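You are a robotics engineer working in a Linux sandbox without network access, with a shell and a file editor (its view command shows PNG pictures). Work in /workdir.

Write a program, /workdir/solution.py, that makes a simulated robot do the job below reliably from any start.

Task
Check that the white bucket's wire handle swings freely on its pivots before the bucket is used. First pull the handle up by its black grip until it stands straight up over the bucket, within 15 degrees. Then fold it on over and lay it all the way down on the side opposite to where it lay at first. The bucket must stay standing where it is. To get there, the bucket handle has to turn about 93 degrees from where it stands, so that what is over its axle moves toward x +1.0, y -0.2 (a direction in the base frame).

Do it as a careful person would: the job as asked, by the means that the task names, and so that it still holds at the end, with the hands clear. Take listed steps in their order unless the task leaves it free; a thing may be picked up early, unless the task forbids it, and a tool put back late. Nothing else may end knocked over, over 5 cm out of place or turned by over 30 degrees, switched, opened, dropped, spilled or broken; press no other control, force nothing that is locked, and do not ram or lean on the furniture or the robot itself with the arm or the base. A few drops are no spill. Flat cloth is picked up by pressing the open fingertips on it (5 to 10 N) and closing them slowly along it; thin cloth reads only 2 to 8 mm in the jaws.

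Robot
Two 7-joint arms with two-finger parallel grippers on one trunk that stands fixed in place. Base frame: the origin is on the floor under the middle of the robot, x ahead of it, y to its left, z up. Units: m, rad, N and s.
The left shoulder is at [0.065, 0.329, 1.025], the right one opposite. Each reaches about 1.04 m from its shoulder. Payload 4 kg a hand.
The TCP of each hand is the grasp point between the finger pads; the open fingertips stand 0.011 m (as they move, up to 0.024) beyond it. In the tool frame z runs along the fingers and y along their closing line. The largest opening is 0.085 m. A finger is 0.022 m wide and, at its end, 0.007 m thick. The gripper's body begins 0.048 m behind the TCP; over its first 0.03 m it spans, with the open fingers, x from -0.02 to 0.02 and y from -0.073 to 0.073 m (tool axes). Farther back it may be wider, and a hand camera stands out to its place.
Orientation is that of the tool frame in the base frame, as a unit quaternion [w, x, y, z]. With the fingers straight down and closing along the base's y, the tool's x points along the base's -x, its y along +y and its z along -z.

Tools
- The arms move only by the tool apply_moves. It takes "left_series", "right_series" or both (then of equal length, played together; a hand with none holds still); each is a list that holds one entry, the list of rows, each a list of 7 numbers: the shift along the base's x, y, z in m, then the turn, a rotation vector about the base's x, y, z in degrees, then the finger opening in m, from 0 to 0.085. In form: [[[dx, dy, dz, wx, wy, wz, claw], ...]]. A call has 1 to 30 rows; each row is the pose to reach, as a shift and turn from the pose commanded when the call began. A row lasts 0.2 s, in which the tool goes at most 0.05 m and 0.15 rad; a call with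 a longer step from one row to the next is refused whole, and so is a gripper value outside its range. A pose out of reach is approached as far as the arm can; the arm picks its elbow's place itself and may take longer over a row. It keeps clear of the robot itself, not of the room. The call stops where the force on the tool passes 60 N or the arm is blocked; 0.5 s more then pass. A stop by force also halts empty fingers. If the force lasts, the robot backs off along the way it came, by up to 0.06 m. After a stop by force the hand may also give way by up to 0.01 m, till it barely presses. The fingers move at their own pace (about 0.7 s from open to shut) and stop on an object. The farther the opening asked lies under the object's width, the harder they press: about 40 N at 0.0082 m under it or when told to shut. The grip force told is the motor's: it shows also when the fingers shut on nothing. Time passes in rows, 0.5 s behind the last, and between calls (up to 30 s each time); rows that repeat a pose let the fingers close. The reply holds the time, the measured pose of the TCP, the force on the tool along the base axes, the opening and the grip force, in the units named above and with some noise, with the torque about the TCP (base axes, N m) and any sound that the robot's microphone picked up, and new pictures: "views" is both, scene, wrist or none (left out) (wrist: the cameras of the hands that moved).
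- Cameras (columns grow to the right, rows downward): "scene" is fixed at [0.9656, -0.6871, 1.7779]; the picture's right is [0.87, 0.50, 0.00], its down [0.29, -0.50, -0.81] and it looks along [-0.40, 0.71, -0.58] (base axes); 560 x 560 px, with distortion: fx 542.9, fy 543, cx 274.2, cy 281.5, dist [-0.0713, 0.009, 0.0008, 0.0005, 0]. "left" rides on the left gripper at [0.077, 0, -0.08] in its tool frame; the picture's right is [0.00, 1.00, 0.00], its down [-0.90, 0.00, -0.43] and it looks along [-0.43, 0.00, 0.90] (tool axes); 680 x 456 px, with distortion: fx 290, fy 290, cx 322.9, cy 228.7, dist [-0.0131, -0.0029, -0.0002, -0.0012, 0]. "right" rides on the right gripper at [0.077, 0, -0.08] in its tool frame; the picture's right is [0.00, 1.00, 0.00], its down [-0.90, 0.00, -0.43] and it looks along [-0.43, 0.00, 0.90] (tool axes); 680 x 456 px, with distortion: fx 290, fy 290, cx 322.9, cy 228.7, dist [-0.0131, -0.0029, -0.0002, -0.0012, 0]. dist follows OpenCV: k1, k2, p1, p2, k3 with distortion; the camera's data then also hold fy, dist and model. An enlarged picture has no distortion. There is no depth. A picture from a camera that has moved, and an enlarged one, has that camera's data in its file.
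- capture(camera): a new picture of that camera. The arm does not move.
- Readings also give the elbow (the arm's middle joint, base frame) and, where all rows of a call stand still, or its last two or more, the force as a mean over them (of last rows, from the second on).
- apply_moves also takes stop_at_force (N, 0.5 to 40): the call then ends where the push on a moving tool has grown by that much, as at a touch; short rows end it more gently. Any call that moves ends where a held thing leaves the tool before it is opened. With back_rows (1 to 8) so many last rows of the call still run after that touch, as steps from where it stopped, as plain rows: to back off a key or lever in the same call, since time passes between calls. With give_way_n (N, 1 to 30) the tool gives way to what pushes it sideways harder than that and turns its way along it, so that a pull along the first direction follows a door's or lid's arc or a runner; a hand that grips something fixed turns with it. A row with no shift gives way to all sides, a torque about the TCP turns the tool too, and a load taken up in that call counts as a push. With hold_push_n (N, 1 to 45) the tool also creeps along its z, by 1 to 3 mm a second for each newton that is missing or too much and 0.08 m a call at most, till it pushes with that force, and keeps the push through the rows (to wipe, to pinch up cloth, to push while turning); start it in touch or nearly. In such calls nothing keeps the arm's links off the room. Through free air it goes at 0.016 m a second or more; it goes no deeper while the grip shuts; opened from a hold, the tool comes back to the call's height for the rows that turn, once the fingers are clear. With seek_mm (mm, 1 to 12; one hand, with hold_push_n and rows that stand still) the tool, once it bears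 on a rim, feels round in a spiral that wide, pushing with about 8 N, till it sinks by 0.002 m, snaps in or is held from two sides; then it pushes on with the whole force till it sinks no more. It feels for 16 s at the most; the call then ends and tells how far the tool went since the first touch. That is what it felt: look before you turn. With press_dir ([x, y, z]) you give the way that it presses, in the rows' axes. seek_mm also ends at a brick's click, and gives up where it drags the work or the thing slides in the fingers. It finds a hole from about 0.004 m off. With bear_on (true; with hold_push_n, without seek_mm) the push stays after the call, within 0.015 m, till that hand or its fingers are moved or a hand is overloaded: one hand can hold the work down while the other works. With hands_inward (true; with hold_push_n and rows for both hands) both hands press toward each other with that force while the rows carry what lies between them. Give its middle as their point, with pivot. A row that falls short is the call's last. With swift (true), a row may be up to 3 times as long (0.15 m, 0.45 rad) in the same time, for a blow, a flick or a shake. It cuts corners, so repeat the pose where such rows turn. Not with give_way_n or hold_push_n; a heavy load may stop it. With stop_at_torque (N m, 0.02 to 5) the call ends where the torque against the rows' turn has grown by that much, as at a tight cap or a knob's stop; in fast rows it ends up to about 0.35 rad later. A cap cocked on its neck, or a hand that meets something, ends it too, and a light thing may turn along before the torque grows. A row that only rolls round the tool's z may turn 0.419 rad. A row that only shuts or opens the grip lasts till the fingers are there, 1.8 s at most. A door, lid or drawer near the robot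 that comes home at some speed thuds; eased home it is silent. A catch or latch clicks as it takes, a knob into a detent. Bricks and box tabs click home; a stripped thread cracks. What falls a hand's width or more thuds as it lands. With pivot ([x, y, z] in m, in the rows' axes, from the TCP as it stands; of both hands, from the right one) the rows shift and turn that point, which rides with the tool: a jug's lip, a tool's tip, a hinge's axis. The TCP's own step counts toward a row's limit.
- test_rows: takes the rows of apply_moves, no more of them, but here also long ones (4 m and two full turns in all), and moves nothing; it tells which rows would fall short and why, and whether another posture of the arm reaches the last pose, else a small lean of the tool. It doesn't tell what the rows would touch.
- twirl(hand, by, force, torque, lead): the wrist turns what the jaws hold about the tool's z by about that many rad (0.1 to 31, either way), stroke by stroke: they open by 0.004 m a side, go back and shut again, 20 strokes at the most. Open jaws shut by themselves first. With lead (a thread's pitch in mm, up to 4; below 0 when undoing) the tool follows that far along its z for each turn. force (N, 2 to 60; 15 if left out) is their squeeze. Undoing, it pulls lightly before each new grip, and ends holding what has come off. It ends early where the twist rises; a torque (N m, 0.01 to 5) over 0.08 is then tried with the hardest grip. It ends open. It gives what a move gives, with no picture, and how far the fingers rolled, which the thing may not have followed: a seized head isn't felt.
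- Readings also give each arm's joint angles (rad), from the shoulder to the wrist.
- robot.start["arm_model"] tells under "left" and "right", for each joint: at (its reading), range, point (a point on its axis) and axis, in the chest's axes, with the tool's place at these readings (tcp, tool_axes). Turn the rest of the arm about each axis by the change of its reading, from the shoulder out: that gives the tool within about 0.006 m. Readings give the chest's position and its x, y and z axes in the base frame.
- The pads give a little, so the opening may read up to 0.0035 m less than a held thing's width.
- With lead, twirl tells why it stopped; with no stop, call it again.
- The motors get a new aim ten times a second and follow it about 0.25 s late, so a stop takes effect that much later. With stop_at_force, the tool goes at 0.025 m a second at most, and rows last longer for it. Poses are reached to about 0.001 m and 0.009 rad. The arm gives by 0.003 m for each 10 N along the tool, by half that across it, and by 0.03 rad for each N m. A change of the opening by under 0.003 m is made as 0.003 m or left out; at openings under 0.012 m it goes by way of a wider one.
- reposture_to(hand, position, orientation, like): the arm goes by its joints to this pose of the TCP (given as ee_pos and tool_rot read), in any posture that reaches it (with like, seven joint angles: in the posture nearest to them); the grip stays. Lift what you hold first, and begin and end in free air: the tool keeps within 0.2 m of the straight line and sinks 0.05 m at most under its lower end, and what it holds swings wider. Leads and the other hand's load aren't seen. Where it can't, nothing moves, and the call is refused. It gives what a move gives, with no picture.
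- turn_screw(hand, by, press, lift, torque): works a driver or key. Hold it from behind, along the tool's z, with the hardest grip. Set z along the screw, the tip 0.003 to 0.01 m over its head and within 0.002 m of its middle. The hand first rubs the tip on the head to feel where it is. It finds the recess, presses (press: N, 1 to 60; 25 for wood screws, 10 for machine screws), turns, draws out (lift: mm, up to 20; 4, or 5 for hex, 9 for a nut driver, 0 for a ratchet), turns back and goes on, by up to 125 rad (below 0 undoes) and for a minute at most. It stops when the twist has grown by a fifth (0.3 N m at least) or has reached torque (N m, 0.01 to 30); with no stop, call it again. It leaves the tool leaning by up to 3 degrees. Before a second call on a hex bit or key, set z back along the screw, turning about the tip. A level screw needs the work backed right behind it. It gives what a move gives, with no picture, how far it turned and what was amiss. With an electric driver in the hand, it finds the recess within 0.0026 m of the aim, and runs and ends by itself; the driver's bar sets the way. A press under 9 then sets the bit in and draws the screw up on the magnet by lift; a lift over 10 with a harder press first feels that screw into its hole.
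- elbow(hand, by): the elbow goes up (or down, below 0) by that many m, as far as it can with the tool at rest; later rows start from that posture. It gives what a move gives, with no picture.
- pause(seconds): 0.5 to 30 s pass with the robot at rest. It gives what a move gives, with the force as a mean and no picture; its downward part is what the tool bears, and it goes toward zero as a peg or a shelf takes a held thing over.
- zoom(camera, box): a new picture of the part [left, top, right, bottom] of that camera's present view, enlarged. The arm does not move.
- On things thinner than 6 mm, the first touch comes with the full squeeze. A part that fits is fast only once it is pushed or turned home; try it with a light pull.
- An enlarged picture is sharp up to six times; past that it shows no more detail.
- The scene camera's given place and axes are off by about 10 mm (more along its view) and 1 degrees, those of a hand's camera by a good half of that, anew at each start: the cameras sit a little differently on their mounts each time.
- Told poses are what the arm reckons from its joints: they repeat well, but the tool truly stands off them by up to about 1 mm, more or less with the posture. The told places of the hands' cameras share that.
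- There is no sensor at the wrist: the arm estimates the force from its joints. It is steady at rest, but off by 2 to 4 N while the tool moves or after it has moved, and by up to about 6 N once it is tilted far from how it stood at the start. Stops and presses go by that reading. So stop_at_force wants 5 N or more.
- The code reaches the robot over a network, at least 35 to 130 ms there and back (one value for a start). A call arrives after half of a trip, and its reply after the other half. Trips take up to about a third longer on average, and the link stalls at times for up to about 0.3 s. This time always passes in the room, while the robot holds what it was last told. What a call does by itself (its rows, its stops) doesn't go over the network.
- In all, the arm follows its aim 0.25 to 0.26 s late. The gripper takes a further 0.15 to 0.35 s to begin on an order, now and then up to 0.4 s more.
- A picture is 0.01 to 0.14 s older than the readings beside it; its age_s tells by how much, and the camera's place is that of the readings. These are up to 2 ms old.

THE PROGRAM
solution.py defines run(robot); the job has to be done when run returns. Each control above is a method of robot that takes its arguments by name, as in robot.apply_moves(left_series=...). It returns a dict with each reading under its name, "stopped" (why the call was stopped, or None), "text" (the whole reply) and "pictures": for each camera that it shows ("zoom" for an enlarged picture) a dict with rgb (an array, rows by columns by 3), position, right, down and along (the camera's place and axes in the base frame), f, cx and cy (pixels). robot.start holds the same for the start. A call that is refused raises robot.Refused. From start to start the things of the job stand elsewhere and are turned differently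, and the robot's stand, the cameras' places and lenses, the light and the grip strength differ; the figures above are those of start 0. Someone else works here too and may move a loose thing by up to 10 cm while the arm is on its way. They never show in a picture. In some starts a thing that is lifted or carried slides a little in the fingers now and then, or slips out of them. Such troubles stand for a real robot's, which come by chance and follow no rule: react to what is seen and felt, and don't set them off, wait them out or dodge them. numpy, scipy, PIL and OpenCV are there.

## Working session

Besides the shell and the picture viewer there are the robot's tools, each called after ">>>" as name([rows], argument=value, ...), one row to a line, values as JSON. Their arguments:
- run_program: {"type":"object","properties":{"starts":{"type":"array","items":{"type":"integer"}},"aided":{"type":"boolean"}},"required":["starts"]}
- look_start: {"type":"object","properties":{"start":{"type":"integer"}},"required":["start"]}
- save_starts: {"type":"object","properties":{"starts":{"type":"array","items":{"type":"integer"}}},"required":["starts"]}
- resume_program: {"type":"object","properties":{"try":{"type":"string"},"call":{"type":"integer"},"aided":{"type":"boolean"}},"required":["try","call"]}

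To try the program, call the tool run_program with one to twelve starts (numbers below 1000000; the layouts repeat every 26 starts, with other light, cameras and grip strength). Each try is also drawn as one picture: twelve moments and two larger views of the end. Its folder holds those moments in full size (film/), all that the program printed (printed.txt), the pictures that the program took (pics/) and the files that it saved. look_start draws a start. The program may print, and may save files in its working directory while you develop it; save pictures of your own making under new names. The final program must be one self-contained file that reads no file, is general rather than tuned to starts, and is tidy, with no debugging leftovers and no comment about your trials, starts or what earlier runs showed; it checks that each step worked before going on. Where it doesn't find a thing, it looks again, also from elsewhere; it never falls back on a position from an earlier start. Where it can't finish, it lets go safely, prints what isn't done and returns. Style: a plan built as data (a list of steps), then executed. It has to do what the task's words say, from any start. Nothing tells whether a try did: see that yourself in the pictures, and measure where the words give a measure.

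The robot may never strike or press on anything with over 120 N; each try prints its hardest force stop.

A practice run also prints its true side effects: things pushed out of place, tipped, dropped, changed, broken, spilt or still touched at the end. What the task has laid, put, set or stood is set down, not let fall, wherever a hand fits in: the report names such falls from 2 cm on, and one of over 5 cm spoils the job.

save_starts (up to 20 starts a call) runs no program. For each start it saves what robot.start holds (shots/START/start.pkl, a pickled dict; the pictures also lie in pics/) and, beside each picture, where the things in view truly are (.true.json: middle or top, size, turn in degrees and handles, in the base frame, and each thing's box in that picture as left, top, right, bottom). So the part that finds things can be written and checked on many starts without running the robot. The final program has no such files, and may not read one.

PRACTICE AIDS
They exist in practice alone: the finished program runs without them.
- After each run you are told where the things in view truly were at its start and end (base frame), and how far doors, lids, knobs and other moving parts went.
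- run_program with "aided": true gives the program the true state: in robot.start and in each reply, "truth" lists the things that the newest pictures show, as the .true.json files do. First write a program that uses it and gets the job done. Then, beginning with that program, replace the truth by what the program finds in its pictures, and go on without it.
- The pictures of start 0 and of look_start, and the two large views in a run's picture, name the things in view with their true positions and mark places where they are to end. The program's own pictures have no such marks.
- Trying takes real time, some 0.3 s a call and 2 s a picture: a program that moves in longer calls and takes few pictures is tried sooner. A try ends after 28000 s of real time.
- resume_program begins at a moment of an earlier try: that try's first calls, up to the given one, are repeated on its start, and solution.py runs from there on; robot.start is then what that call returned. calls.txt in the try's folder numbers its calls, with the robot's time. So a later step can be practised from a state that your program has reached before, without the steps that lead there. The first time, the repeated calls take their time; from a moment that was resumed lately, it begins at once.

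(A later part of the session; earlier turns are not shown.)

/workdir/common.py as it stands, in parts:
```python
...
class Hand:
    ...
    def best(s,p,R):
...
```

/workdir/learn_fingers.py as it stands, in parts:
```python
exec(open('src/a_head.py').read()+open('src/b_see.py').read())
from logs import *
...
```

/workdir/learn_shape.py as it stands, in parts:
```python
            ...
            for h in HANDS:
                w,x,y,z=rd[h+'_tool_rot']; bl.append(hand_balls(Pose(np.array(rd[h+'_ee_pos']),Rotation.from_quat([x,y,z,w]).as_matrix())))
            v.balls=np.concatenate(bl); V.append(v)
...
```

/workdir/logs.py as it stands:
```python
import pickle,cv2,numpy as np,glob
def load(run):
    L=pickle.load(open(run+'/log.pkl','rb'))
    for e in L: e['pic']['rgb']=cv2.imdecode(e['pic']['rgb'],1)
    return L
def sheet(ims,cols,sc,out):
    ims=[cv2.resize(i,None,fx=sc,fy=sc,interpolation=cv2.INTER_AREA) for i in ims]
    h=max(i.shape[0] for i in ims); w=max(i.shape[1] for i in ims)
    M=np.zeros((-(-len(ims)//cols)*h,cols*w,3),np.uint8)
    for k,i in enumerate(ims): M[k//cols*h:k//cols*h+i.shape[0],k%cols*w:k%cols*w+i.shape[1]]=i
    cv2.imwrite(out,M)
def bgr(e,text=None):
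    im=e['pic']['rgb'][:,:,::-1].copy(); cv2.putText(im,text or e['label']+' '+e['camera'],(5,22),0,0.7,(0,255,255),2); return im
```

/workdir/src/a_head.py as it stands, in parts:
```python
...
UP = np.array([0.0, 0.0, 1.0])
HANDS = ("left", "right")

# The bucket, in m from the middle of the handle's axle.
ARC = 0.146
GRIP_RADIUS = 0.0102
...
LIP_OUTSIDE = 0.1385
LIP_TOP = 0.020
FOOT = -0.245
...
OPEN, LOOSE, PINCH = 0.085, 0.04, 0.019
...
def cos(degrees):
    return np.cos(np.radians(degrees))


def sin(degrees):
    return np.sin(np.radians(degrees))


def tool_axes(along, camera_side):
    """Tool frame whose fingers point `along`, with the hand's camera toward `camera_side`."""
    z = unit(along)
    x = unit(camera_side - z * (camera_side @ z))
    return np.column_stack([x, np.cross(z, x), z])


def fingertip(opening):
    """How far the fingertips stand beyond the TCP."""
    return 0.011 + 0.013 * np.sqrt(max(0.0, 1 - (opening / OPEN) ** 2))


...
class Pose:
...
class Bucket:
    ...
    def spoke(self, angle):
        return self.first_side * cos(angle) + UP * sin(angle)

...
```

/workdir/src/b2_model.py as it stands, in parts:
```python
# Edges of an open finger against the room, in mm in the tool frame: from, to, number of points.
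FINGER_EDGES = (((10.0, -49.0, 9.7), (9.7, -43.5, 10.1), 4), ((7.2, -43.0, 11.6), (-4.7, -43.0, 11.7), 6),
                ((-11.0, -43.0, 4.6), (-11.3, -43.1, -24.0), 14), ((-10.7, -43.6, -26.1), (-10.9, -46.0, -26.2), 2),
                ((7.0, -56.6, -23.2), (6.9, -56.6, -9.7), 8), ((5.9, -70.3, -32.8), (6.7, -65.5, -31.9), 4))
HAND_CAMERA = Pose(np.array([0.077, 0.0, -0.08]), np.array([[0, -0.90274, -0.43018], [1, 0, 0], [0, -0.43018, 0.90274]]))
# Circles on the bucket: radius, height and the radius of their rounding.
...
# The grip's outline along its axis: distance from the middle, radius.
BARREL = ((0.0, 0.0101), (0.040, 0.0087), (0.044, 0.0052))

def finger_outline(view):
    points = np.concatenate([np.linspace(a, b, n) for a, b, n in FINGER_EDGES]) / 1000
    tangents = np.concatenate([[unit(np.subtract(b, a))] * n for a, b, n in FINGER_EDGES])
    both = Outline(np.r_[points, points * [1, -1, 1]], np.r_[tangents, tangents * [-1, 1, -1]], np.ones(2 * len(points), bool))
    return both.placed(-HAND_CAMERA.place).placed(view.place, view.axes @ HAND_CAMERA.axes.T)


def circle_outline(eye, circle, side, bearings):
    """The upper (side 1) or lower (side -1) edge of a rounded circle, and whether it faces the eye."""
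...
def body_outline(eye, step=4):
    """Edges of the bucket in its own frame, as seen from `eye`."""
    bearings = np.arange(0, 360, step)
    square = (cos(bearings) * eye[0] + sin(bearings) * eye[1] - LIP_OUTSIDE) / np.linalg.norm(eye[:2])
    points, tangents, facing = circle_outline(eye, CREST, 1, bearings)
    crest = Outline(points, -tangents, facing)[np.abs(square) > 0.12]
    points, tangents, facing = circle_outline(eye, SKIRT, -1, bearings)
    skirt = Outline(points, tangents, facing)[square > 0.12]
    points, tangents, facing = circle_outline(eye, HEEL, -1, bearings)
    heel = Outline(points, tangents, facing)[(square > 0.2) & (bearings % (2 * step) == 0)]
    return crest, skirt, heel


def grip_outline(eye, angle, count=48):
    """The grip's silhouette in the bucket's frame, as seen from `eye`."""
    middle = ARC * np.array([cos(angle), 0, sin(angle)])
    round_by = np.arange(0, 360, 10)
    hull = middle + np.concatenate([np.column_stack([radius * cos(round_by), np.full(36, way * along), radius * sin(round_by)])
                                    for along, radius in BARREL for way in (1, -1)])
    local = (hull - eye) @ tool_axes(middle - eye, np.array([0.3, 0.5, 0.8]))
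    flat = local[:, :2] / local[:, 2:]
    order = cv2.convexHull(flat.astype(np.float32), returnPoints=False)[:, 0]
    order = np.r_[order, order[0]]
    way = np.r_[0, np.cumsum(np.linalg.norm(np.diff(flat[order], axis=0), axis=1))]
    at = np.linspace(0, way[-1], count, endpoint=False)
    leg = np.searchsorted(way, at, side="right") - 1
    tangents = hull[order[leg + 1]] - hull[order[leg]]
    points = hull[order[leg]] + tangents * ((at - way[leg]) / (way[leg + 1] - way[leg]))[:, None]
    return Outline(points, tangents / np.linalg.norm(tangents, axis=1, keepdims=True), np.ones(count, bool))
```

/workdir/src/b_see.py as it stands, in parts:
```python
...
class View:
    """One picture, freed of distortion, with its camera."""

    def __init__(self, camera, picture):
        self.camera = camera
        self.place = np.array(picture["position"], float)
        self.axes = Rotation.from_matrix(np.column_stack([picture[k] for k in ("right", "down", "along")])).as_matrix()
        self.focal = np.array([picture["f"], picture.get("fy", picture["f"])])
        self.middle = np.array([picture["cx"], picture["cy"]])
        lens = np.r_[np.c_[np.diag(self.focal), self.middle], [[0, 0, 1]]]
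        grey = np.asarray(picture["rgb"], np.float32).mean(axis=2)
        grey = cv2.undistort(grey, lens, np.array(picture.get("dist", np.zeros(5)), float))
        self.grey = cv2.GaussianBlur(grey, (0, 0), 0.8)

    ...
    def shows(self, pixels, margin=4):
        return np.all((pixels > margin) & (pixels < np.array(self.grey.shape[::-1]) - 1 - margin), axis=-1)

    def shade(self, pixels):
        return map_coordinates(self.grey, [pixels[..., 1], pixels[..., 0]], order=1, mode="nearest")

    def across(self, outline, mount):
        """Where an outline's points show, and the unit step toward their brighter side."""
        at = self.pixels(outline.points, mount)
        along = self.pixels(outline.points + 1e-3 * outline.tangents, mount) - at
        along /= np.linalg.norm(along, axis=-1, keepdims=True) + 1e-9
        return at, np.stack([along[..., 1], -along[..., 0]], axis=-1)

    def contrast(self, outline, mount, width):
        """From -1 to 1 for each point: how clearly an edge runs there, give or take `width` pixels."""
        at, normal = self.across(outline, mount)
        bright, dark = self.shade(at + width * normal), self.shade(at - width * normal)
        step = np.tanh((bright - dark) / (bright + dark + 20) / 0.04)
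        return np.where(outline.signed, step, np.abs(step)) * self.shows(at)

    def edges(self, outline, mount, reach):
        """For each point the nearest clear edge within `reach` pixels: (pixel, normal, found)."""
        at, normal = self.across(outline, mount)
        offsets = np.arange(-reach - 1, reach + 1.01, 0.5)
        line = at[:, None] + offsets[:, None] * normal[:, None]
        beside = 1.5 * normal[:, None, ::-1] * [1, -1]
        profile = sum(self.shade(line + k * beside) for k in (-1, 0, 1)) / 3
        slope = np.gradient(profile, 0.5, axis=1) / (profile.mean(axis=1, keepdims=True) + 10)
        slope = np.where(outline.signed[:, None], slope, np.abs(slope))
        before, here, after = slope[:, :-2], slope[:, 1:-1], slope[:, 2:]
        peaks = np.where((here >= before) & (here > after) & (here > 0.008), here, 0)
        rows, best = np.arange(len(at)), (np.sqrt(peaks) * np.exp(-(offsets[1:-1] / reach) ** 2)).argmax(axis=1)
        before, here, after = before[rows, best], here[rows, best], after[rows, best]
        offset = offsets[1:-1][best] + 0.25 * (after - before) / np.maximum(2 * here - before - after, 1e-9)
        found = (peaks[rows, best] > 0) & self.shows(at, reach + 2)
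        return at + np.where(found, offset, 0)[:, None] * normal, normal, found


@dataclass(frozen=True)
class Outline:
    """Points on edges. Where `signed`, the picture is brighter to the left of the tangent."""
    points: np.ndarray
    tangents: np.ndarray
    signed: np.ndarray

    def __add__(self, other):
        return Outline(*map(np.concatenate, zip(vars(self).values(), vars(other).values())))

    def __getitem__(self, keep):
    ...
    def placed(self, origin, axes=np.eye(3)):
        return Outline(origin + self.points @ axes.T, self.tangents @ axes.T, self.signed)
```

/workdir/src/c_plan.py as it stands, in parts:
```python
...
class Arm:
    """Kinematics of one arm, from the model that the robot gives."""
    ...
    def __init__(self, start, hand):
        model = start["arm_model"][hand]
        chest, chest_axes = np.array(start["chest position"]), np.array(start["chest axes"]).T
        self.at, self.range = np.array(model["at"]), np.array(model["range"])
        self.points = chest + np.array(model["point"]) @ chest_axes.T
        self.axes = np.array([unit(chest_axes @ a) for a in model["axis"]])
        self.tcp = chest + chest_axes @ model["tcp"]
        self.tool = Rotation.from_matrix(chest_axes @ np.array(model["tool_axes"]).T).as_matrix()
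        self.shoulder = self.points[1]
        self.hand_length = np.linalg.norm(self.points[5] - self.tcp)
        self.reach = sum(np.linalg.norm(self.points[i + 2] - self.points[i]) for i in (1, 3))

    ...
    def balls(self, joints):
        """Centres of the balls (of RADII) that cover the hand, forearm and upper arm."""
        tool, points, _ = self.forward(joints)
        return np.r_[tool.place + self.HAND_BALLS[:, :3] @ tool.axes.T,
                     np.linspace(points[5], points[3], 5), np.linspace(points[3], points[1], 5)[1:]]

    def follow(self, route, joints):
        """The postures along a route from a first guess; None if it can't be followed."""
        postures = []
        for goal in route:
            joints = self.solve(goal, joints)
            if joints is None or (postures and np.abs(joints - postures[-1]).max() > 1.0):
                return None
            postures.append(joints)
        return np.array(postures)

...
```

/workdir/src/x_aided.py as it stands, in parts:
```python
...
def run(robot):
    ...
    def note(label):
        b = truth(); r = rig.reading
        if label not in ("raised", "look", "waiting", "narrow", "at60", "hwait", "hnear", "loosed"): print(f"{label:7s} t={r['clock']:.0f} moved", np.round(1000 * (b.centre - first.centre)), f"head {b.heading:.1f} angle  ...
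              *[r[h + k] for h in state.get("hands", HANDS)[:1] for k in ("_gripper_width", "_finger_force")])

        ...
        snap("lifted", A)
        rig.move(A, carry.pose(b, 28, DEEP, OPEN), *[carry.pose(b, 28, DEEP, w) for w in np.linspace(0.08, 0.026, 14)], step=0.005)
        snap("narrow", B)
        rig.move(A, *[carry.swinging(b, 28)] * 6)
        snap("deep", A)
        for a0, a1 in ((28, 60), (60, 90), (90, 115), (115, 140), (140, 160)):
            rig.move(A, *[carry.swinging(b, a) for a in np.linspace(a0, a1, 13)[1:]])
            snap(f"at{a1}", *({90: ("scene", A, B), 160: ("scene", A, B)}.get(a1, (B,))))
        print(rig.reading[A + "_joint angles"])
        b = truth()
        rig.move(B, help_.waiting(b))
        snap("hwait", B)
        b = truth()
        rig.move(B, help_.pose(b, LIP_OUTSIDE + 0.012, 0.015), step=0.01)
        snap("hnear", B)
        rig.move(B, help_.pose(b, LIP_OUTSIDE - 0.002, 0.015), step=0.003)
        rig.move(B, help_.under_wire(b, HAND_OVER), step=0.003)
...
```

```bash
cd /workdir && python - <<'EOF'
import re
s=open('src/b2_model.py').read()
old=s[s.index('FINGER_EDGES = '):s.index('HAND_CAMERA = ')]
new='''FINGER_EDGES = (((10.0, -49.0, 9.7), (9.4, -43.5, 10.3), 4), ((7.2, -43.3, 12.2), (-4.7, -43.2, 12.1), 6),
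                ((-11.3, -43.1, 4.6), (-11.4, -43.2, -24.0), 14), ((-10.8, -43.6, -26.2), (-10.7, -46.0, -26.4), 2),
                ((6.9, -56.6, -23.2), (6.7, -56.7, -9.7), 8), ((6.2, -70.3, -33.2), (6.7, -65.5, -31.9), 4))
'''
s=s.replace(old,new).replace('BARREL = ((0.0, 0.0101), (0.040, 0.0087), (0.044, 0.0052))','BARREL = ((0.0, 0.0102), (0.040, 0.0088), (0.044, 0.0053))')
s=s.replace('middle = ARC * np.array([cos(angle), 0, sin(angle)])','middle = SEEN_ARC * np.array([cos(angle), 0, sin(angle)])')
s=s.replace('BARREL = (','SEEN_ARC = 0.1448\nBARREL = (')
open('src/b2_model.py','w').write(s)
s=open('src/b_see.py').read()
s=s.replace('''    """One picture, freed of distortion, with its camera."""

    def __init__(self, camera, picture):
        self.camera = camera
''','''    """One picture, freed of distortion, with its camera and the balls that cover the arms."""

    def __init__(self, camera, picture, blockers=None):
        self.camera, self.blockers = camera, blockers
''')
open('src/b_see.py','w').write(s)
EOF
cat > src/b3_eyes.py <<'EOF'


def in_sight(eye, points, balls):
    """Which points no ball (x, y, z, radius) hides from the eye."""
    reach = np.linalg.norm(points - eye, axis=1, keepdims=True)
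    rays, centres = (points - eye) / reach, balls[:, :3] - eye
    nearest = np.clip(rays @ centres.T, 0, reach)[..., None] * rays[:, None]
    return (np.linalg.norm(nearest - centres, axis=-1) > balls[:, 3]).all(axis=1)


def behind_body(eye, points):
    """Which points, in the bucket's frame, its body hides from the eye."""
    rays = (eye - points) / np.linalg.norm(eye - points, axis=1, keepdims=True)
    way = points[:, None] + np.linspace(0.004, 0.3, 60)[:, None] * rays[:, None]
    radius = np.interp(way[..., 2], [FOOT, 0.004, 0.005, LIP_TOP], [0.105, 0.132, 0.139, 0.139], left=0, right=0)
    return (np.linalg.norm(way[..., :2], axis=-1) < radius).any(axis=1)


def cube(*counts):
    return np.array(list(itertools.product(*(range(-n, n + 1) for n in counts))), float)


class Eyes:
    """Finds the bucket in pictures, and learns on the way how the cameras sit on their mounts."""
    SPREAD = np.repeat([[0.004, 0.006], [0.004, 0.006], [0.012, 0.018]], 3, axis=1)

    def __init__(self):
        self.mounts = dict(zip(CAMERAS, np.zeros((3, 6))))
        self.finger_views = []

    def calibrate(self, view):
        """Learn a hand camera's mount from its own open fingers; False if they don't show clearly."""
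        outline, shifts = finger_outline(view), cube(16, 16, 5) * [0.001, 0.001, 0.003]
        scores = view.contrast(outline.placed(-(shifts @ view.axes.T)[:, None]), np.zeros(6), 2).mean(axis=1)
        if scores.max() < 0.7:
            return False
        mount = np.r_[shifts[scores.argmax()], 0, 0, 0]
        for reach in (4, 2):
            edges = view.edges(outline, mount, reach)
            mount = least_squares(lambda m: np.r_[view.misfit(outline.points, m, edges), m / self.SPREAD[0]],
                                  mount, loss="soft_l1", x_scale=1e-3).x
        self.mounts[view.camera] = mount
        self.finger_views.append(view)
        return True

    def outline(self, view, bucket, body=True, grip=True):
        """What a view should show of the bucket, in the bucket's frame."""
        mount = self.mounts[view.camera]
        eye = (view.eye(mount) - bucket.centre) @ bucket.axes
        whole = grip_outline(eye, bucket.angle)
        whole = whole[~behind_body(eye, whole.points) & grip]
        if body:
            edges = body_outline(eye)
            if grip:
                cover = np.c_[np.linspace([0, -0.04, 0], [0, 0.04, 0], 6) + bucket.axes.T @ bucket.spoke(bucket.angle) * ARC, np.full(6, 0.014)]
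                spout = (edges.points[:, 0] < -cos(30) * LIP_OUTSIDE) & (edges.points[:, 2] > 0)
                edges = edges[in_sight(eye, edges.points, cover) & ~spout]
            whole += edges
        points = whole.placed(bucket.centre, bucket.axes).points
        return whole[in_sight(view.eye(mount), points, view.blockers) & view.shows(view.pixels(points, mount))]

    def best_shift(self, view, bucket, shifts, grip=True):
        """(score, bucket) for the shift that best lays the outline on the picture's edges."""
        outline = self.outline(view, bucket, grip=grip).placed(bucket.centre + shifts[:, None], bucket.axes)
        scores = view.contrast(outline, self.mounts[view.camera], 1.5).sum(axis=1) / max(len(outline.signed), 30)
        return scores.max(), replace(bucket, centre=bucket.centre + shifts[scores.argmax()])

    def spot(self, view, bucket, grip=True):
        """(score, bucket) by one view alone, sought within some pixels of a guess."""
        sight = bucket.centre - view.place
        step = 1.2 * np.linalg.norm(sight) / view.focal[0] * np.array([1, 1, np.linalg.norm(sight) / ARC])
        return self.best_shift(view, bucket, cube(8, 8, 8) * step @ tool_axes(sight, UP).T, grip)

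    def search(self, view):
        """(score, bucket) for the likeliest bucket anywhere in a view; its heading isn't known yet."""
        mount, lines, found = self.mounts[view.camera], view.lines(), [np.empty((0, 4))]
        step = np.degrees(4 / view.focal[0])
        dips, distances = (g.ravel() for g in np.meshgrid(np.arange(8, 70, step), 0.35 * 1.04 ** np.arange(40)))
        for bearing in np.degrees(np.arctan2(view.axes[1, 2], view.axes[0, 2])) + np.arange(-45, 45, step):
            rays = np.column_stack([cos(bearing) * cos(dips), sin(bearing) * cos(dips), -sin(dips)])
            centres = view.place + distances[:, None] * rays
            centres = centres[np.all((centres > WORK_ZONE[0]) & (centres < WORK_ZONE[1]), axis=1)
                              & view.shows(view.pixels(centres, mount), 20)]
            if len(centres):
                at, normal = view.across(body_outline(view.place - centres.mean(axis=0), 10).placed(centres[:, None]), mount)
                shown = view.shows(at)
                column, row = np.where(shown[..., None], at + 0.5, 0).astype(int).T
                along = (lines[row, column].T * (normal @ [1, -1j]) ** 2).real
                found.append(np.c_[(along * shown).mean(axis=1), centres])
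        found = np.concatenate(found)
        centres, spotted = found[np.argsort(-found[:, 0]), 1:], []
        while len(centres) and len(spotted) < 4:
            spotted.append(self.spot(view, Bucket(centres[0], 0.0), grip=False))
            centres = centres[np.linalg.norm(view.pixels(centres, mount) - view.pixels(centres[0], mount), axis=1) > 20]
        return max(spotted, key=lambda s: s[0], default=(0.0, None))

    def grip_score(self, views, bucket):
        """How much of the grip's outline the views show where this bucket would have it."""
        contrasts = [view.contrast(self.outline(view, bucket, body=False).placed(bucket.centre, bucket.axes),
                                   self.mounts[view.camera], 2) for view in views]
        return sum(c.sum() for c in contrasts) / max(sum(map(len, contrasts)), 30)

    def likeliest(self, views, buckets):
        """(score, bucket) for the one among them whose grip the views show best."""
        return max(((self.grip_score(views, b), b) for b in buckets), key=lambda s: s[0])

    def fit(self, sightings, grip=True):
        """One bucket, and the mounts, to suit several (view, bucket as that view alone has it)."""
        bucket = sightings[-1][1]
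        x = np.r_[np.zeros(4), np.ravel([self.mounts[c] for c in CAMERAS])]

        def unpack(x):
            return (replace(bucket, centre=bucket.centre + x[:3], heading=bucket.heading + np.degrees(x[3])),
                    dict(zip(CAMERAS, x[4:].reshape(3, 6))))

        def misfits(x):
            b, mounts = unpack(x)
            axes = b.axes
            return np.concatenate([v.misfit(b.centre + points @ axes.T, mounts[v.camera], e) for v, points, e in on_bucket]
                                  + [v.misfit(points, mounts[v.camera], e) * 1.5 for v, points, e in on_fingers]
                                  + [x[3:4] / 0.2, x[4:] / self.SPREAD.ravel()])

        on_fingers = [(v, finger_outline(v).points, v.edges(finger_outline(v), self.mounts[v.camera], 2))
                      for v in self.finger_views]
        for reach in (3, 3, 2):
            on_bucket = []
            for view, guess in sightings:
                outline = self.outline(view, guess, grip=grip)
                edges = view.edges(outline.placed(guess.centre, guess.axes), self.mounts[view.camera], reach)
                on_bucket.append((view, outline.points, edges))
            x = least_squares(misfits, x, loss="soft_l1", x_scale=1e-3, max_nfev=25).x
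            fitted, self.mounts = unpack(x)
            sightings = [(view, fitted) for view, _ in sightings]
        return fitted

    def agreement(self, view, bucket):
        """From -1 to 1: how well a view shows the bucket where it is thought to be."""
        return self.best_shift(view, bucket, np.zeros((1, 3)))[0]
EOF
python - <<'EOF'
s=open('/workdir/src/b2_model.py').read()
old=s[s.index("    crest = Outline(points, -tangents, facing)"):s.index("def grip_outline")]
new=old.replace("    return crest, skirt, heel","    return crest + skirt + heel")
s=s.replace(old,new); open('/workdir/src/b2_model.py','w').write(s)
s=open('/workdir/src/b_see.py').read()
s=s.replace('''        return at + np.where(found, offset, 0)[:, None] * normal, normal, found
''','''        return at + np.where(found, offset, 0)[:, None] * normal, normal, found

    def misfit(self, points, mount, edges):
        pixels, normals, found = edges
        return ((self.pixels(points, mount) - pixels) * normals).sum(axis=1) * found / 0.7

    def lines(self):
        """For each pixel the way that edges face around it, as a complex number of twice that angle."""
        down, right = np.gradient(self.grey)
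        slope = (right + 1j * down) / (self.grey + 10)
        facing = slope ** 2 / (np.abs(slope) ** 2 + 0.012 ** 2)
        return cv2.GaussianBlur(facing.real, (0, 0), 2) + 1j * cv2.GaussianBlur(facing.imag, (0, 0), 2)
''')
open('/workdir/src/b_see.py','w').write(s)
s=open('/workdir/src/a_head.py').read()
s=s.replace('HANDS = ("left", "right")\n','HANDS = ("left", "right")\nCAMERAS = (*HANDS, "scene")\nWORK_ZONE = np.array([[0.35, -0.6, 0.75], [1.15, 0.6, 1.45]])\n')
open('/workdir/src/a_head.py','w').write(s)
s=open('/workdir/src/c_plan.py').read()
s=s.replace('''    def follow(self, route, joints):''','''    def blockers(self, joints, tool, own_camera):
        """Balls (x, y, z, radius) over as much of the arm as can be in a camera's way."""
        y = tool.opening / 2 + 0.005
        fingers = np.array([ball for s in (1, -1) for ball in
                            [(0, s * y, z, 0.016) for z in np.array([-0.003, -0.019, -0.035]) + fingertip(tool.opening)]
                            + [(0, s * (y / 2 + 0.035), z, 0.028) for z in (-0.04, -0.06)]])
        fingers = np.c_[tool.place + fingers[:, :3] @ tool.axes.T, fingers[:, 3]]
        return fingers if own_camera else np.r_[fingers, np.c_[self.balls(joints), self.RADII + 0.005]]

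    def follow(self, route, joints):''')
open('/workdir/src/c_plan.py','w').write(s)
EOF
cat > vis.py <<'EOF'
from logs import *
import os,time,sys,json
exec(''.join(open(f'src/{n}.py').read() for n in ('a_head','b_see','b2_model','b3_eyes','c_plan')))
np.set_printoptions(precision=2,suppress=True,linewidth=200)
def start_of(run):
    n=int(run.split('start')[-1]); return pickle.load(open(f'shots/{n%26}/start.pkl','rb'))
def view_of(e,arms):
    rd=e['reading']; bl=[]
    for h in HANDS:
        w,x,y,z=rd[h+'_tool_rot']; tool=Pose(np.array(rd[h+'_ee_pos']),Rotation.from_quat([x,y,z,w]).as_matrix(),min(OPEN,rd[h+'_gripper_width']))
        bl.append(arms[h].blockers(np.array(rd[h+'_joint angles']),tool,h==e['camera']))
    v=View(e['camera'],e['pic'],np.concatenate(bl)); v.label=e['label']; v.truth=Bucket(e['centre'],e['heading'],e['angle']); return v
def views_of(run):
    L=load(run); st=dict(start_of(run)); st.update({k:L[0]['reading'][k] for k in ('chest position','chest axes') if k in L[0]['reading']}); arms={h:Arm(st,h) for h in HANDS}
    return [view_of(e,arms) for e in L]
def draw(v,O,m,im,sc,col=(0,0,255)):
    at,n=v.across(O,m)
    for a,b,s in zip(at,n,O.signed):
        if not v.shows(a): continue
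        p=(a+.5)*sc-.5
        cv2.circle(im,tuple(np.round(p).astype(int)),1,col,-1)
        if s: cv2.line(im,tuple(np.round(p+b*4).astype(int)),tuple(np.round(p+b*9).astype(int)),(0,200,0),1)
def canvas(v,sc): return cv2.cvtColor(cv2.resize(v.grey,None,fx=sc,fy=sc,interpolation=cv2.INTER_CUBIC).clip(0,255).astype(np.uint8),cv2.COLOR_GRAY2BGR)
def overlay(eyes,v,b,sc=1):
    im=canvas(v,sc); draw(v,eyes.outline(v,b).placed(b.centre,b.axes),eyes.mounts[v.camera],im,sc); cv2.putText(im,v.label+' '+v.camera,(5,22),0,0.7,(0,255,255),2); return im
EOF
cat > eyes_test.py <<'EOF'
exec(open('vis.py').read())
for r in sorted(glob.glob(sys.argv[1])):
    V=views_of(r); eyes=Eyes(); T=V[0].truth; t0=time.time()
    def pick(l): return [v for v in V if v.label==l]
    def err(b): return np.r_[(b.centre-T.centre)*1e3,(b.heading-T.heading+180)%360-180].round(1)
    ok=[eyes.calibrate(v) for v in pick('raised')]
    look=pick('look'); S=[eyes.search(v) for v in look]
    print(r,ok,[(round(s,2),err(b)[:3].round()) for s,b in S])
    sight=[(v,b) for v,(s,b) in zip(look,S)]
    b=eyes.fit(sight,grip=False)
    s,b=eyes.likeliest(look,[replace(b,heading=h) for h in range(0,360,2)])
    print('   body',err(b),'grip score',round(s,2),end=' ')
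    sight=[(v,b) for v in look]; b=eyes.fit(sight); print('look',err(b),[round(eyes.agreement(v,b),2) for v in look])
    for l in ('parked','waiting'):
        new=[(v,eyes.spot(v,b)[1]) for v in pick(l) if v.camera!='scene']
        sight=[(v,b) for v,_ in sight]+new; b=eyes.fit(sight); print('  ',l,err(b),np.array([eyes.agreement(v,b) for v,_ in sight]),round(time.time()-t0))
    pickle.dump((b.centre,b.heading,eyes.mounts),open(r+'/fit.pkl','wb'))
EOF
python eyes_test.py 'runs/01[56]_*'
```

```text
runs/015_start0 [True, True] [(np.float32(0.86), array([-13.,  -7., -32.])), (np.float32(0.88), array([11., -8., -8.])), (np.float32(0.84), array([ 20.,  18., -19.]))]
   body [ 0.7  7.2  0.  -0.5] grip score 0.66 look [1.5 1.4 0.1 0.1] [np.float32(0.86), np.float32(0.73), np.float32(0.85)]
   parked [-0.2 -0.4 -0.  -0.1] [0.86 0.72 0.84 0.82 0.92] 8
   waiting [ 0.  -0.4 -0.9 -0.2] [0.86 0.71 0.83 0.81 0.9  0.79] 9
runs/015_start1 [True, True] [(np.float32(0.87), array([13.,  8.,  9.])), (np.float32(0.87), array([ 1., -2., -1.])), (np.float32(0.91), array([ 7.,  3., -4.]))]
   body [-0.3  0.3  0.1 -0.1] grip score 0.98 look [ 0.6 -0.2 -0.2 -0. ] [np.float32(0.91), np.float32(0.9), np.float32(0.95)]
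   parked [-0.4 -0.3 -0.2 -0.1] [0.91 0.89 0.94 0.89 0.9 ] 9
   waiting [-0.5 -0.3 -0.3 -0.1] [0.91 0.89 0.94 0.89 0.9  0.84] 9
runs/016_start10 [True, True] [(np.float32(0.85), array([22.,  0., -2.])), (np.float32(0.85), array([3., 2., 1.])), (np.float32(0.86), array([ 0.,  5., -4.]))]
   body [-0.3  1.   0.6 -0.3] grip score 0.62 look [ 0.6  1.   0.6 -0.3] [np.float32(0.86), np.float32(0.85), np.float32(0.86)]
   parked [-0.8 -1.   0.5  0.1] [0.86 0.83 0.84 0.87 0.85] 8
   waiting [-0.9 -1.   1.3  0.2] [0.87 0.84 0.84 0.87 0.84 0.8 ] 9
runs/016_start12 [True, True] [(np.float32(0.89), array([-30.,  -1., -26.])), (np.float32(0.9), array([ 3., -6., -3.])), (np.float32(0.84), array([0., 2., 0.]))]
   body [-3.1  1.3  0.8 -1.5] grip score 0.71 look [-1.6  1.3  0.6 -0.2] [np.float32(0.79), np.float32(0.92), np.float32(0.85)]
   parked [-1.3  0.3 -0.2 -0.6] [0.79 0.93 0.84 0.85 0.81] 8
   waiting [-1.4  0.9  1.1 -0.6] [0.79 0.93 0.8  0.86 0.84 0.79] 9
runs/016_start13 [True, True] [(np.float32(0.8), array([ -3., -16.,   6.])), (np.float32(0.87), array([-0.,  4.,  3.])), (np.float32(0.88), array([-2.,  3.,  3.]))]
   body [-0.6  2.1  0.8  0.7] grip score 1.0 look [-0.4  1.9  0.8  0.2] [np.float32(0.91), np.float32(0.9), np.float32(0.91)]
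   parked [-0.3  0.3  1.   0.1] [0.91 0.9  0.89 0.9  0.83] 8
   waiting [-0.4  0.8  0.5  0.1] [0.91 0.9  0.88 0.89 0.83 0.8 ] 8
runs/016_start14 [True, True] [(np.float32(0.85), array([ 2., -5., -8.])), (np.float32(0.9), array([ 11.,  -3., -12.])), (np.float32(0.92), array([ 4., 10., -0.]))]
   body [ 2.7 -2.8 -3.3 -0. ] grip score 0.58 look [ 1.9 -0.  -1.1  0. ] [np.float32(0.88), np.float32(0.86), np.float32(0.94)]
   parked [-0.8  0.4  0.4 -0.2] [0.88 0.82 0.94 0.83 0.9 ] 8
   waiting [-0.5  0.2 -0.4 -0.3] [0.88 0.82 0.94 0.84 0.89 0.74] 8
runs/016_start17 [True, True] [(np.float32(0.91), array([ -2.,  -7., -16.])), (np.float32(0.95), array([1., 2., 3.])), (np.float32(0.88), array([ 2.,  5., -1.]))]
   body [-0.2  2.2  0.6  0.5] grip score 0.99 look [0.3 2.  0.5 0.2] [np.float32(0.94), np.float32(0.96), np.float32(0.9)]
   parked [-0.2  1.4  0.5 -0.1] [0.94 0.96 0.88 0.87 0.88] 8
   waiting [-0.   1.2  0.2 -0.1] [0.94 0.96 0.88 0.87 0.88 0.85] 8
runs/016_start18 [True, True] [(np.float32(0.85), array([-14.,  24., -31.])), (np.float32(0.9), array([ 5., -0., -1.])), (np.float32(0.9), array([1., 7., 1.]))]
   body [-0.8  1.   1.  -0.9] grip score 0.8 look [-0.   1.1  0.8  0.4] [np.float32(0.85), np.float32(0.9), np.float32(0.92)]
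   parked [ 0.  -0.8 -0.4  0.1] [0.85 0.88 0.91 0.9  0.93] 8
   waiting [-0.1 -0.7 -0.2  0. ] [0.85 0.87 0.9  0.91 0.93 0.89] 8
runs/016_start19 [True, True] [(np.float32(0.83), array([-22.,  24., -44.])), (np.float32(0.9), array([-1.,  1.,  2.])), (np.float32(0.84), array([10., 17., -6.]))]
   body [ 1.1  1.7  0.6 -0.7] grip score 1.0 look [ 1.3  0.6  0.  -0.1] [np.float32(0.9), np.float32(0.95), np.float32(0.86)]
   parked [ 0.7  1.4 -0.1 -0.2] [0.9  0.95 0.86 0.85 0.89] 8
   waiting [ 0.8  0.9 -0.4 -0.2] [0.9  0.94 0.85 0.87 0.88 0.9 ] 8
runs/016_start2 [True, True] [(np.float32(0.75), array([20., 13., -0.])), (np.float32(0.92), array([ 1., -2.,  0.])), (np.float32(0.89), array([-1.,  3.,  3.]))]
   body [ 0.2  0.7  0.5 -0.9] grip score 0.68 look [0.9 0.6 0.3 0.1] [np.float32(0.75), np.float32(0.92), np.float32(0.87)]
   parked [ 1.3 -0.8 -1.  -0. ] [0.75 0.93 0.87 0.9  0.93] 8
   waiting [ 0.9 -1.  -0.1  0. ] [0.75 0.93 0.87 0.89 0.92 0.77] 8
runs/016_start3 [True, True] [(np.float32(0.91), array([ -3., -14.,  -7.])), (np.float32(0.89), array([ 13., -11., -17.])), (np.float32(0.89), array([ 16.,  22., -15.]))]
   body [ 2.8  5.3 -1.4  0.3] grip score 0.77 look [ 2.2  1.6 -0.   0.4] [np.float32(0.94), np.float32(0.82), np.float32(0.86)]
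   parked [ 1.1  0.8 -0.2  0.5] [0.94 0.82 0.86 0.97 0.93] 8
   waiting [ 1.5  1.4 -1.5  0.6] [0.94 0.79 0.87 0.88 0.93 0.72] 9
runs/016_start5 [True, True] [(np.float32(0.87), array([-1.,  6.,  9.])), (np.float32(0.91), array([ 2., -4.,  2.])), (np.float32(0.86), array([1., 2., 1.]))]
   body [-1.8  1.1  0.4 -1.5] grip score 0.65 look [ 1.4  1.5  0.1 -0.1] [np.float32(0.62), np.float32(0.92), np.float32(0.86)]
   parked [0.6 0.4 0.2 0.1] [0.6  0.92 0.86 0.81 0.89] 8
   waiting [0.6 0.6 0.1 0.1] [0.6  0.92 0.86 0.8  0.89 0.91] 8
runs/016_start6 [True, True] [(np.float32(0.87), array([  2.,  30., -16.])), (np.float32(0.92), array([ 2., -3.,  0.])), (np.float32(0.89), array([0., 0., 2.]))]
   body [-0.8  0.4  0.5  0.2] grip score 1.0 look [-0.6  0.5  0.6 -0.2] [np.float32(0.92), np.float32(0.92), np.float32(0.9)]
   parked [-0.2  0.2  0.4 -0.2] [0.92 0.92 0.9  0.84 0.8 ] 8
   waiting [-0.3  0.2 -0.1 -0.2] [0.92 0.92 0.89 0.85 0.8  0.82] 8
runs/016_start7 [True, True] [(np.float32(0.76), array([15., 11., 19.])), (np.float32(0.93), array([-4.,  1.,  5.])), (np.float32(0.84), array([ 7., 12., -5.]))]
   body [-2.3  1.8  1.2 -0.6] grip score 0.69 look [-0.2  1.8  0.5 -0.2] [np.float32(0.64), np.float32(0.94), np.float32(0.85)]
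   parked [-1.1  0.9  0.6 -0.2] [0.64 0.94 0.84 0.92 0.89] 8
   waiting [-1.   0.7  0.5 -0.1] [0.64 0.94 0.85 0.92 0.9  0.75] 8
```

```bash
cd /workdir && cat > ov.py <<'EOF'
exec(open('vis.py').read())
ims=[]
for a in sys.argv[2:]:
    r,l,c=a.split(':'); r='runs/'+r; V=views_of(r); eyes=Eyes(); ce,h,eyes.mounts=pickle.load(open(r+'/fit.pkl','rb')); b=Bucket(ce,h)
    v=[v for v in V if v.label==l and v.camera==c][0]
    if l=='look':
        im=overlay(eyes,v,b,3); p=(v.pixels(b.centre-0.08*UP,eyes.mounts[c])*3).astype(int); im=im[max(0,p[1]-300):p[1]+300,max(0,p[0]-400):p[0]+400]
    else: im=overlay(eyes,v,b,1.3)
    ims.append(im)
sheet(ims,2,1,sys.argv[1])
EOF
python ov.py pics/ov.png 015_start0:look:left 015_start0:look:right 016_start3:waiting:right 016_start10:waiting:right 2>&1 | tail -3; head -1 runs/016_start{3,10,12,14,7}/printed.txt
```

```text
    v=[v for v in V if v.label==l and v.camera==c][0]
      ~~~~~~~~~~~~~~~~~~~~~~~~~~~~~~~~~~~~~~~~~~~~^^^
IndexError: list index out of range
==> runs/016_start3/printed.txt <==
['left', -30, 26, 1] ['right', -1, 48, 35, 10.0]

==> runs/016_start10/printed.txt <==
['right', 0, 26, -1] ['left', 1, 48, 35, 10.0]

==> runs/016_start12/printed.txt <==
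['left', 15, 26, 1] ['right', -1, 55, 22, 10.0]

==> runs/016_start14/printed.txt <==
['left', 15, 26, 1] ['right', -1, 55, 35, 10.0]

==> runs/016_start7/printed.txt <==
['right', 15, 26, -1] ['left', 1, 48, 35, 10.0]
```

```bash
cd /workdir && python ov.py pics/ov.png 015_start0:look:left 015_start0:look:right 016_start3:waiting:left 016_start10:waiting:right 2>&1 | tail -3
```

```text
(no output)
```

View /workdir/pics/ov.png

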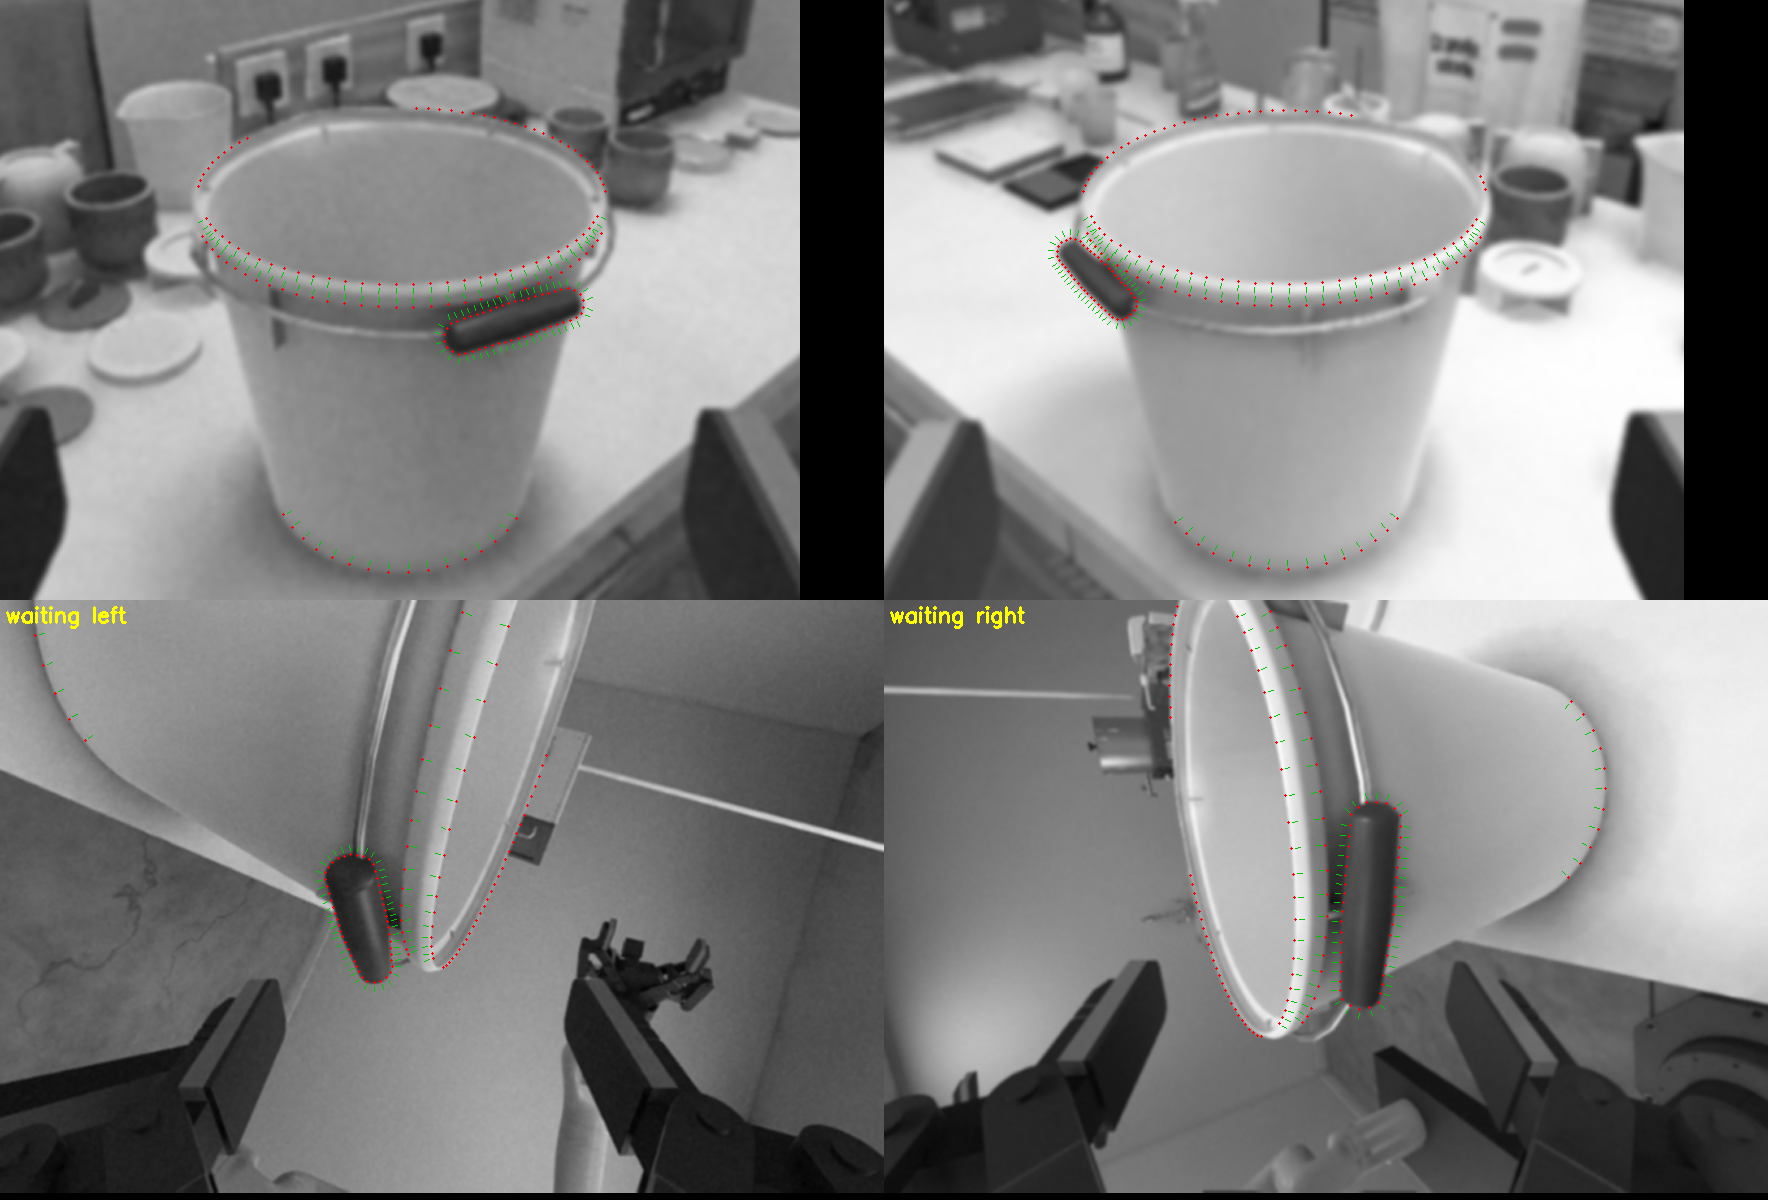

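```bash
cd /workdir && cat > ledge.py <<'EOF'
exec(open('vis.py').read())
rs=np.arange(0.124,0.1381,0.001); hs=np.arange(-0.004,0.0161,0.001); S={l:np.zeros((len(rs),len(hs))) for l in ('scene','look','parked','waiting')}; N={l:0 for l in S}
bear=np.arange(0,360,6)
for r in sorted(glob.glob('runs/01[56]_*')):
    V=views_of(r); eyes=Eyes(); ce,h,eyes.mounts=pickle.load(open(r+'/fit.pkl','rb')); b=Bucket(ce,h)
    for v in V:
        if v.label not in ('look','parked','waiting') or (v.camera=='scene' and v.label!='look'): continue
        m=eyes.mounts[v.camera]; eye=(v.eye(m)-b.centre)@b.axes; l='scene' if v.camera=='scene' else v.label
        sq=(cos(bear)*eye[0]+sin(bear)*eye[1]-LIP_OUTSIDE)/np.linalg.norm(eye[:2])
        for i,rr in enumerate(rs):
            for j,hh in enumerate(hs):
                p,t,f=circle_outline(eye,(rr,hh,0),1,bear); O=Outline(p,t,np.ones(len(p),bool))[sq<-0.5].placed(b.centre,b.axes)
                if i==j==0: keep=in_sight(v.eye(m),O.points,v.blockers)&v.shows(v.pixels(O.points,m)); N[l]+=keep.sum()
                at,n=v.across(O[keep],m); a,c=v.shade(at+0.7*n),v.shade(at-0.7*n); S[l][i,j]+=np.tanh((a-c)/(a+c+20)/0.06).sum()
np.set_printoptions(linewidth=250)
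for l in S:
    print(l); print((hs*1e3).round().astype(int))
    for rr,row in zip(rs,S[l]): print(round(rr*1e3),(row/N[l]*100).round().astype(int))
EOF
python ledge.py
```

```text
scene
[-4 -3 -2 -1  0  1  2  3  4  5  6  7  8  9 10 11 12 13 14 15 16]
124 [ -3  -3  -3  -2  -2  -2  -2  -2  -2  -4  -6  -9 -13 -19 -24 -28 -30 -30 -27 -21 -14]
125 [ -3  -3  -2  -2  -2  -2  -2  -3  -4  -6 -10 -14 -20 -25 -30 -32 -32 -29 -22 -15  -6]
126 [ -3  -2  -2  -2  -2  -2  -3  -4  -7 -10 -15 -21 -27 -31 -34 -33 -30 -23 -15  -5   3]
127 [ -2  -2  -2  -2  -2  -3  -5  -7 -11 -17 -23 -29 -33 -35 -34 -31 -24 -14  -4   5  13]
128 [ -2  -2  -2  -3  -4  -6  -9 -13 -18 -25 -30 -34 -36 -35 -30 -23 -13  -2   8  16  21]
129 [ -2  -3  -3  -4  -7 -10 -15 -20 -26 -31 -35 -36 -35 -30 -22 -11   0  11  19  24  26]
130 [ -3  -4  -6  -8 -12 -16 -22 -27 -32 -35 -36 -34 -28 -20  -9   3  14  21  26  28  29]
131 [ -5  -7 -10 -13 -18 -23 -28 -32 -35 -35 -32 -26 -17  -6   6  16  24  28  30  31  30]
132 [ -8 -11 -15 -20 -25 -29 -32 -34 -33 -30 -23 -14  -3   9  19  25  29  31  31  31  29]
133 [-13 -17 -21 -25 -29 -31 -32 -31 -27 -20 -11   0  11  21  27  30  32  32  31  28  23]
134 [-18 -22 -25 -28 -30 -30 -28 -24 -18  -8   2  13  22  28  31  32  31  30  26  20   8]
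135 [-22 -25 -27 -28 -28 -26 -21 -15  -6   4  14  22  28  30  31  30  28  23  15   3  -8]
136 [-25 -26 -27 -26 -23 -19 -12  -4   5  15  22  27  30  30  28  25  19  10  -1 -10 -13]
137 [-25 -25 -24 -21 -16 -10  -3   6  15  22  26  28  28  26  22  15   5  -4 -10  -9  -2]
138 [-23 -22 -19 -14  -8  -1   7  15  21  25  26  26  23  18  11   1  -5  -8  -4   5  16]
look
[-4 -3 -2 -1  0  1  2  3  4  5  6  7  8  9 10 11 12 13 14 15 16]
124 [ -7  -7  -7  -7  -7  -8  -9 -12 -15 -19 -22 -24 -25 -22 -15  -4   9  22  33  42  48]
125 [ -7  -7  -7  -7  -7  -8 -10 -13 -17 -21 -24 -26 -24 -20 -10   2  16  28  39  47  50]
126 [ -7  -7  -7  -7  -8  -9 -12 -15 -19 -23 -26 -26 -23 -16  -5   9  23  35  44  50  52]
127 [ -7  -7  -7  -7  -8 -10 -14 -17 -21 -25 -27 -26 -21 -12   2  16  30  41  49  52  52]
128 [ -7  -6  -7  -8  -9 -12 -16 -20 -24 -27 -27 -24 -17  -5   9  24  37  46  52  53  52]
129 [ -7  -6  -7  -8 -11 -14 -18 -22 -26 -28 -27 -21 -12   2  17  32  43  50  54  54  50]
130 [ -6  -7  -8  -9 -12 -16 -21 -25 -28 -28 -24 -17  -4  11  26  39  48  53  54  53  47]
131 [ -7  -7  -9 -11 -15 -19 -23 -27 -28 -27 -21 -10   4  20  34  45  52  55  54  51  44]
132 [ -7  -8 -10 -13 -17 -22 -26 -28 -28 -24 -15  -3  13  28  41  50  54  55  53  48  40]
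133 [ -8  -9 -12 -16 -20 -25 -28 -29 -26 -20  -9   6  22  36  47  52  55  54  50  44  34]
134 [ -9 -11 -14 -19 -23 -27 -29 -28 -23 -14  -1  15  31  43  50  54  54  52  47  39  28]
135 [-10 -13 -17 -22 -26 -29 -29 -26 -19  -7   8  25  38  48  53  54  53  49  43  33  22]
136 [-12 -16 -20 -24 -27 -29 -27 -22 -12   2  18  33  44  51  54  53  51  46  37  27  17]
137 [-15 -18 -22 -26 -28 -28 -25 -17  -5  10  26  40  48  53  54  52  48  41  32  22  15]
138 [-17 -21 -24 -27 -28 -26 -20 -10   3  19  34  45  51  54  53  49  44  36  26  18  14]
parked
[-4 -3 -2 -1  0  1  2  3  4  5  6  7  8  9 10 11 12 13 14 15 16]
124 [ -5  -5  -5  -5  -5  -5  -5  -5  -6  -8 -11 -15 -20 -25 -28 -25 -17  -4  11  24  34]
125 [ -5  -5  -5  -5  -5  -5  -5  -6  -7 -10 -14 -19 -25 -28 -28 -22 -10   5  20  32  40]
126 [ -5  -5  -5  -5  -5  -5  -5  -7  -9 -12 -17 -23 -28 -30 -26 -15   0  15  29  39  45]
127 [ -5  -5  -5  -5  -5  -5  -6  -8 -11 -16 -22 -28 -31 -29 -20  -6  10  26  37  45  47]
128 [ -5  -5  -5  -5  -5  -6  -7 -10 -14 -21 -27 -31 -31 -24 -11   5  21  34  44  48  47]
129 [ -5  -5  -5  -5  -6  -7  -9 -13 -19 -26 -31 -32 -27 -15   1  17  31  42  48  49  46]
130 [ -5  -5  -5  -5  -7  -9 -13 -18 -25 -30 -32 -29 -19  -4  12  28  39  47  50  48  42]
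131 [ -5  -5  -5  -7  -9 -12 -17 -23 -29 -32 -30 -22  -8   8  23  36  46  50  50  45  37]
132 [ -5  -6  -7  -9 -12 -16 -22 -28 -31 -30 -24 -12   3  19  33  43  50  51  47  40  32]
133 [ -6  -7  -9 -12 -16 -21 -26 -30 -30 -25 -15  -1  14  29  40  48  52  49  42  33  25]
134 [ -7  -9 -12 -15 -20 -24 -28 -29 -26 -18  -5  10  24  37  46  51  50  44  35  27  18]
135 [ -9 -12 -15 -18 -22 -26 -28 -26 -20  -9   5  20  34  44  50  51  46  37  28  19   9]
136 [-11 -14 -17 -21 -24 -26 -25 -21 -13   0  15  29  41  48  50  47  39  29  20  11  -1]
137 [-13 -16 -19 -22 -24 -24 -22 -15  -4   9  24  37  46  50  48  41  31  21  13   3  -9]
138 [-15 -17 -20 -22 -23 -21 -17  -8   4  19  33  43  49  48  42  32  22  14   6  -4 -12]
waiting
[-4 -3 -2 -1  0  1  2  3  4  5  6  7  8  9 10 11 12 13 14 15 16]
124 [ -4  -3  -3  -3  -4  -4  -6  -7 -11 -18 -28 -34 -25   1  32  52  55  43  23  11  12]
125 [ -3  -3  -3  -3  -4  -5  -6  -8 -12 -20 -31 -34 -21   8  38  55  55  39  18   9  13]
126 [ -3  -3  -3  -3  -4  -5  -6  -9 -13 -23 -33 -34 -16  16  44  57  53  35  14   8  15]
127 [ -3  -3  -3  -3  -4  -5  -7  -9 -15 -26 -35 -32  -9  23  48  58  51  30  11   8  17]
128 [ -3  -3  -3  -3  -4  -6  -7 -10 -18 -29 -37 -28  -1  31  51  58  48  25   9   9  19]
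129 [ -3  -3  -3  -4  -5  -6  -8 -11 -20 -33 -37 -23   7  37  54  57  44  20   7  11  21]
130 [ -3  -3  -3  -4  -5  -6  -8 -13 -24 -36 -35 -16  15  42  56  55  39  16   7  14  22]
131 [ -3  -3  -3  -4  -5  -7  -9 -16 -28 -37 -31  -8  23  47  58  53  33  12   7  16  23]
132 [ -3  -3  -3  -4  -6  -7 -10 -19 -32 -37 -26   0  30  51  58  49  27   8   8  19  24]
133 [ -3  -3  -4  -5  -6  -8 -12 -23 -34 -36 -20   9  37  54  57  44  20   6  10  21  23]
134 [ -3  -3  -4  -5  -6  -9 -15 -26 -36 -32 -13  16  43  56  54  37  14   5  12  23  20]
135 [ -3  -3  -4  -5  -7 -10 -18 -29 -36 -28  -6  23  48  58  51  30  10   5  15  25  17]
136 [ -3  -4  -5  -6  -8 -12 -21 -32 -35 -23   1  30  52  58  47  24   7   6  18  25  12]
137 [ -3  -4  -5  -6  -9 -15 -24 -33 -32 -18   7  36  55  57  42  18   5   8  21  24   5]
138 [ -3  -4  -5  -7 -11 -18 -26 -32 -29 -13  13  42  57  56  36  14   5  11  23  21  -2]
```

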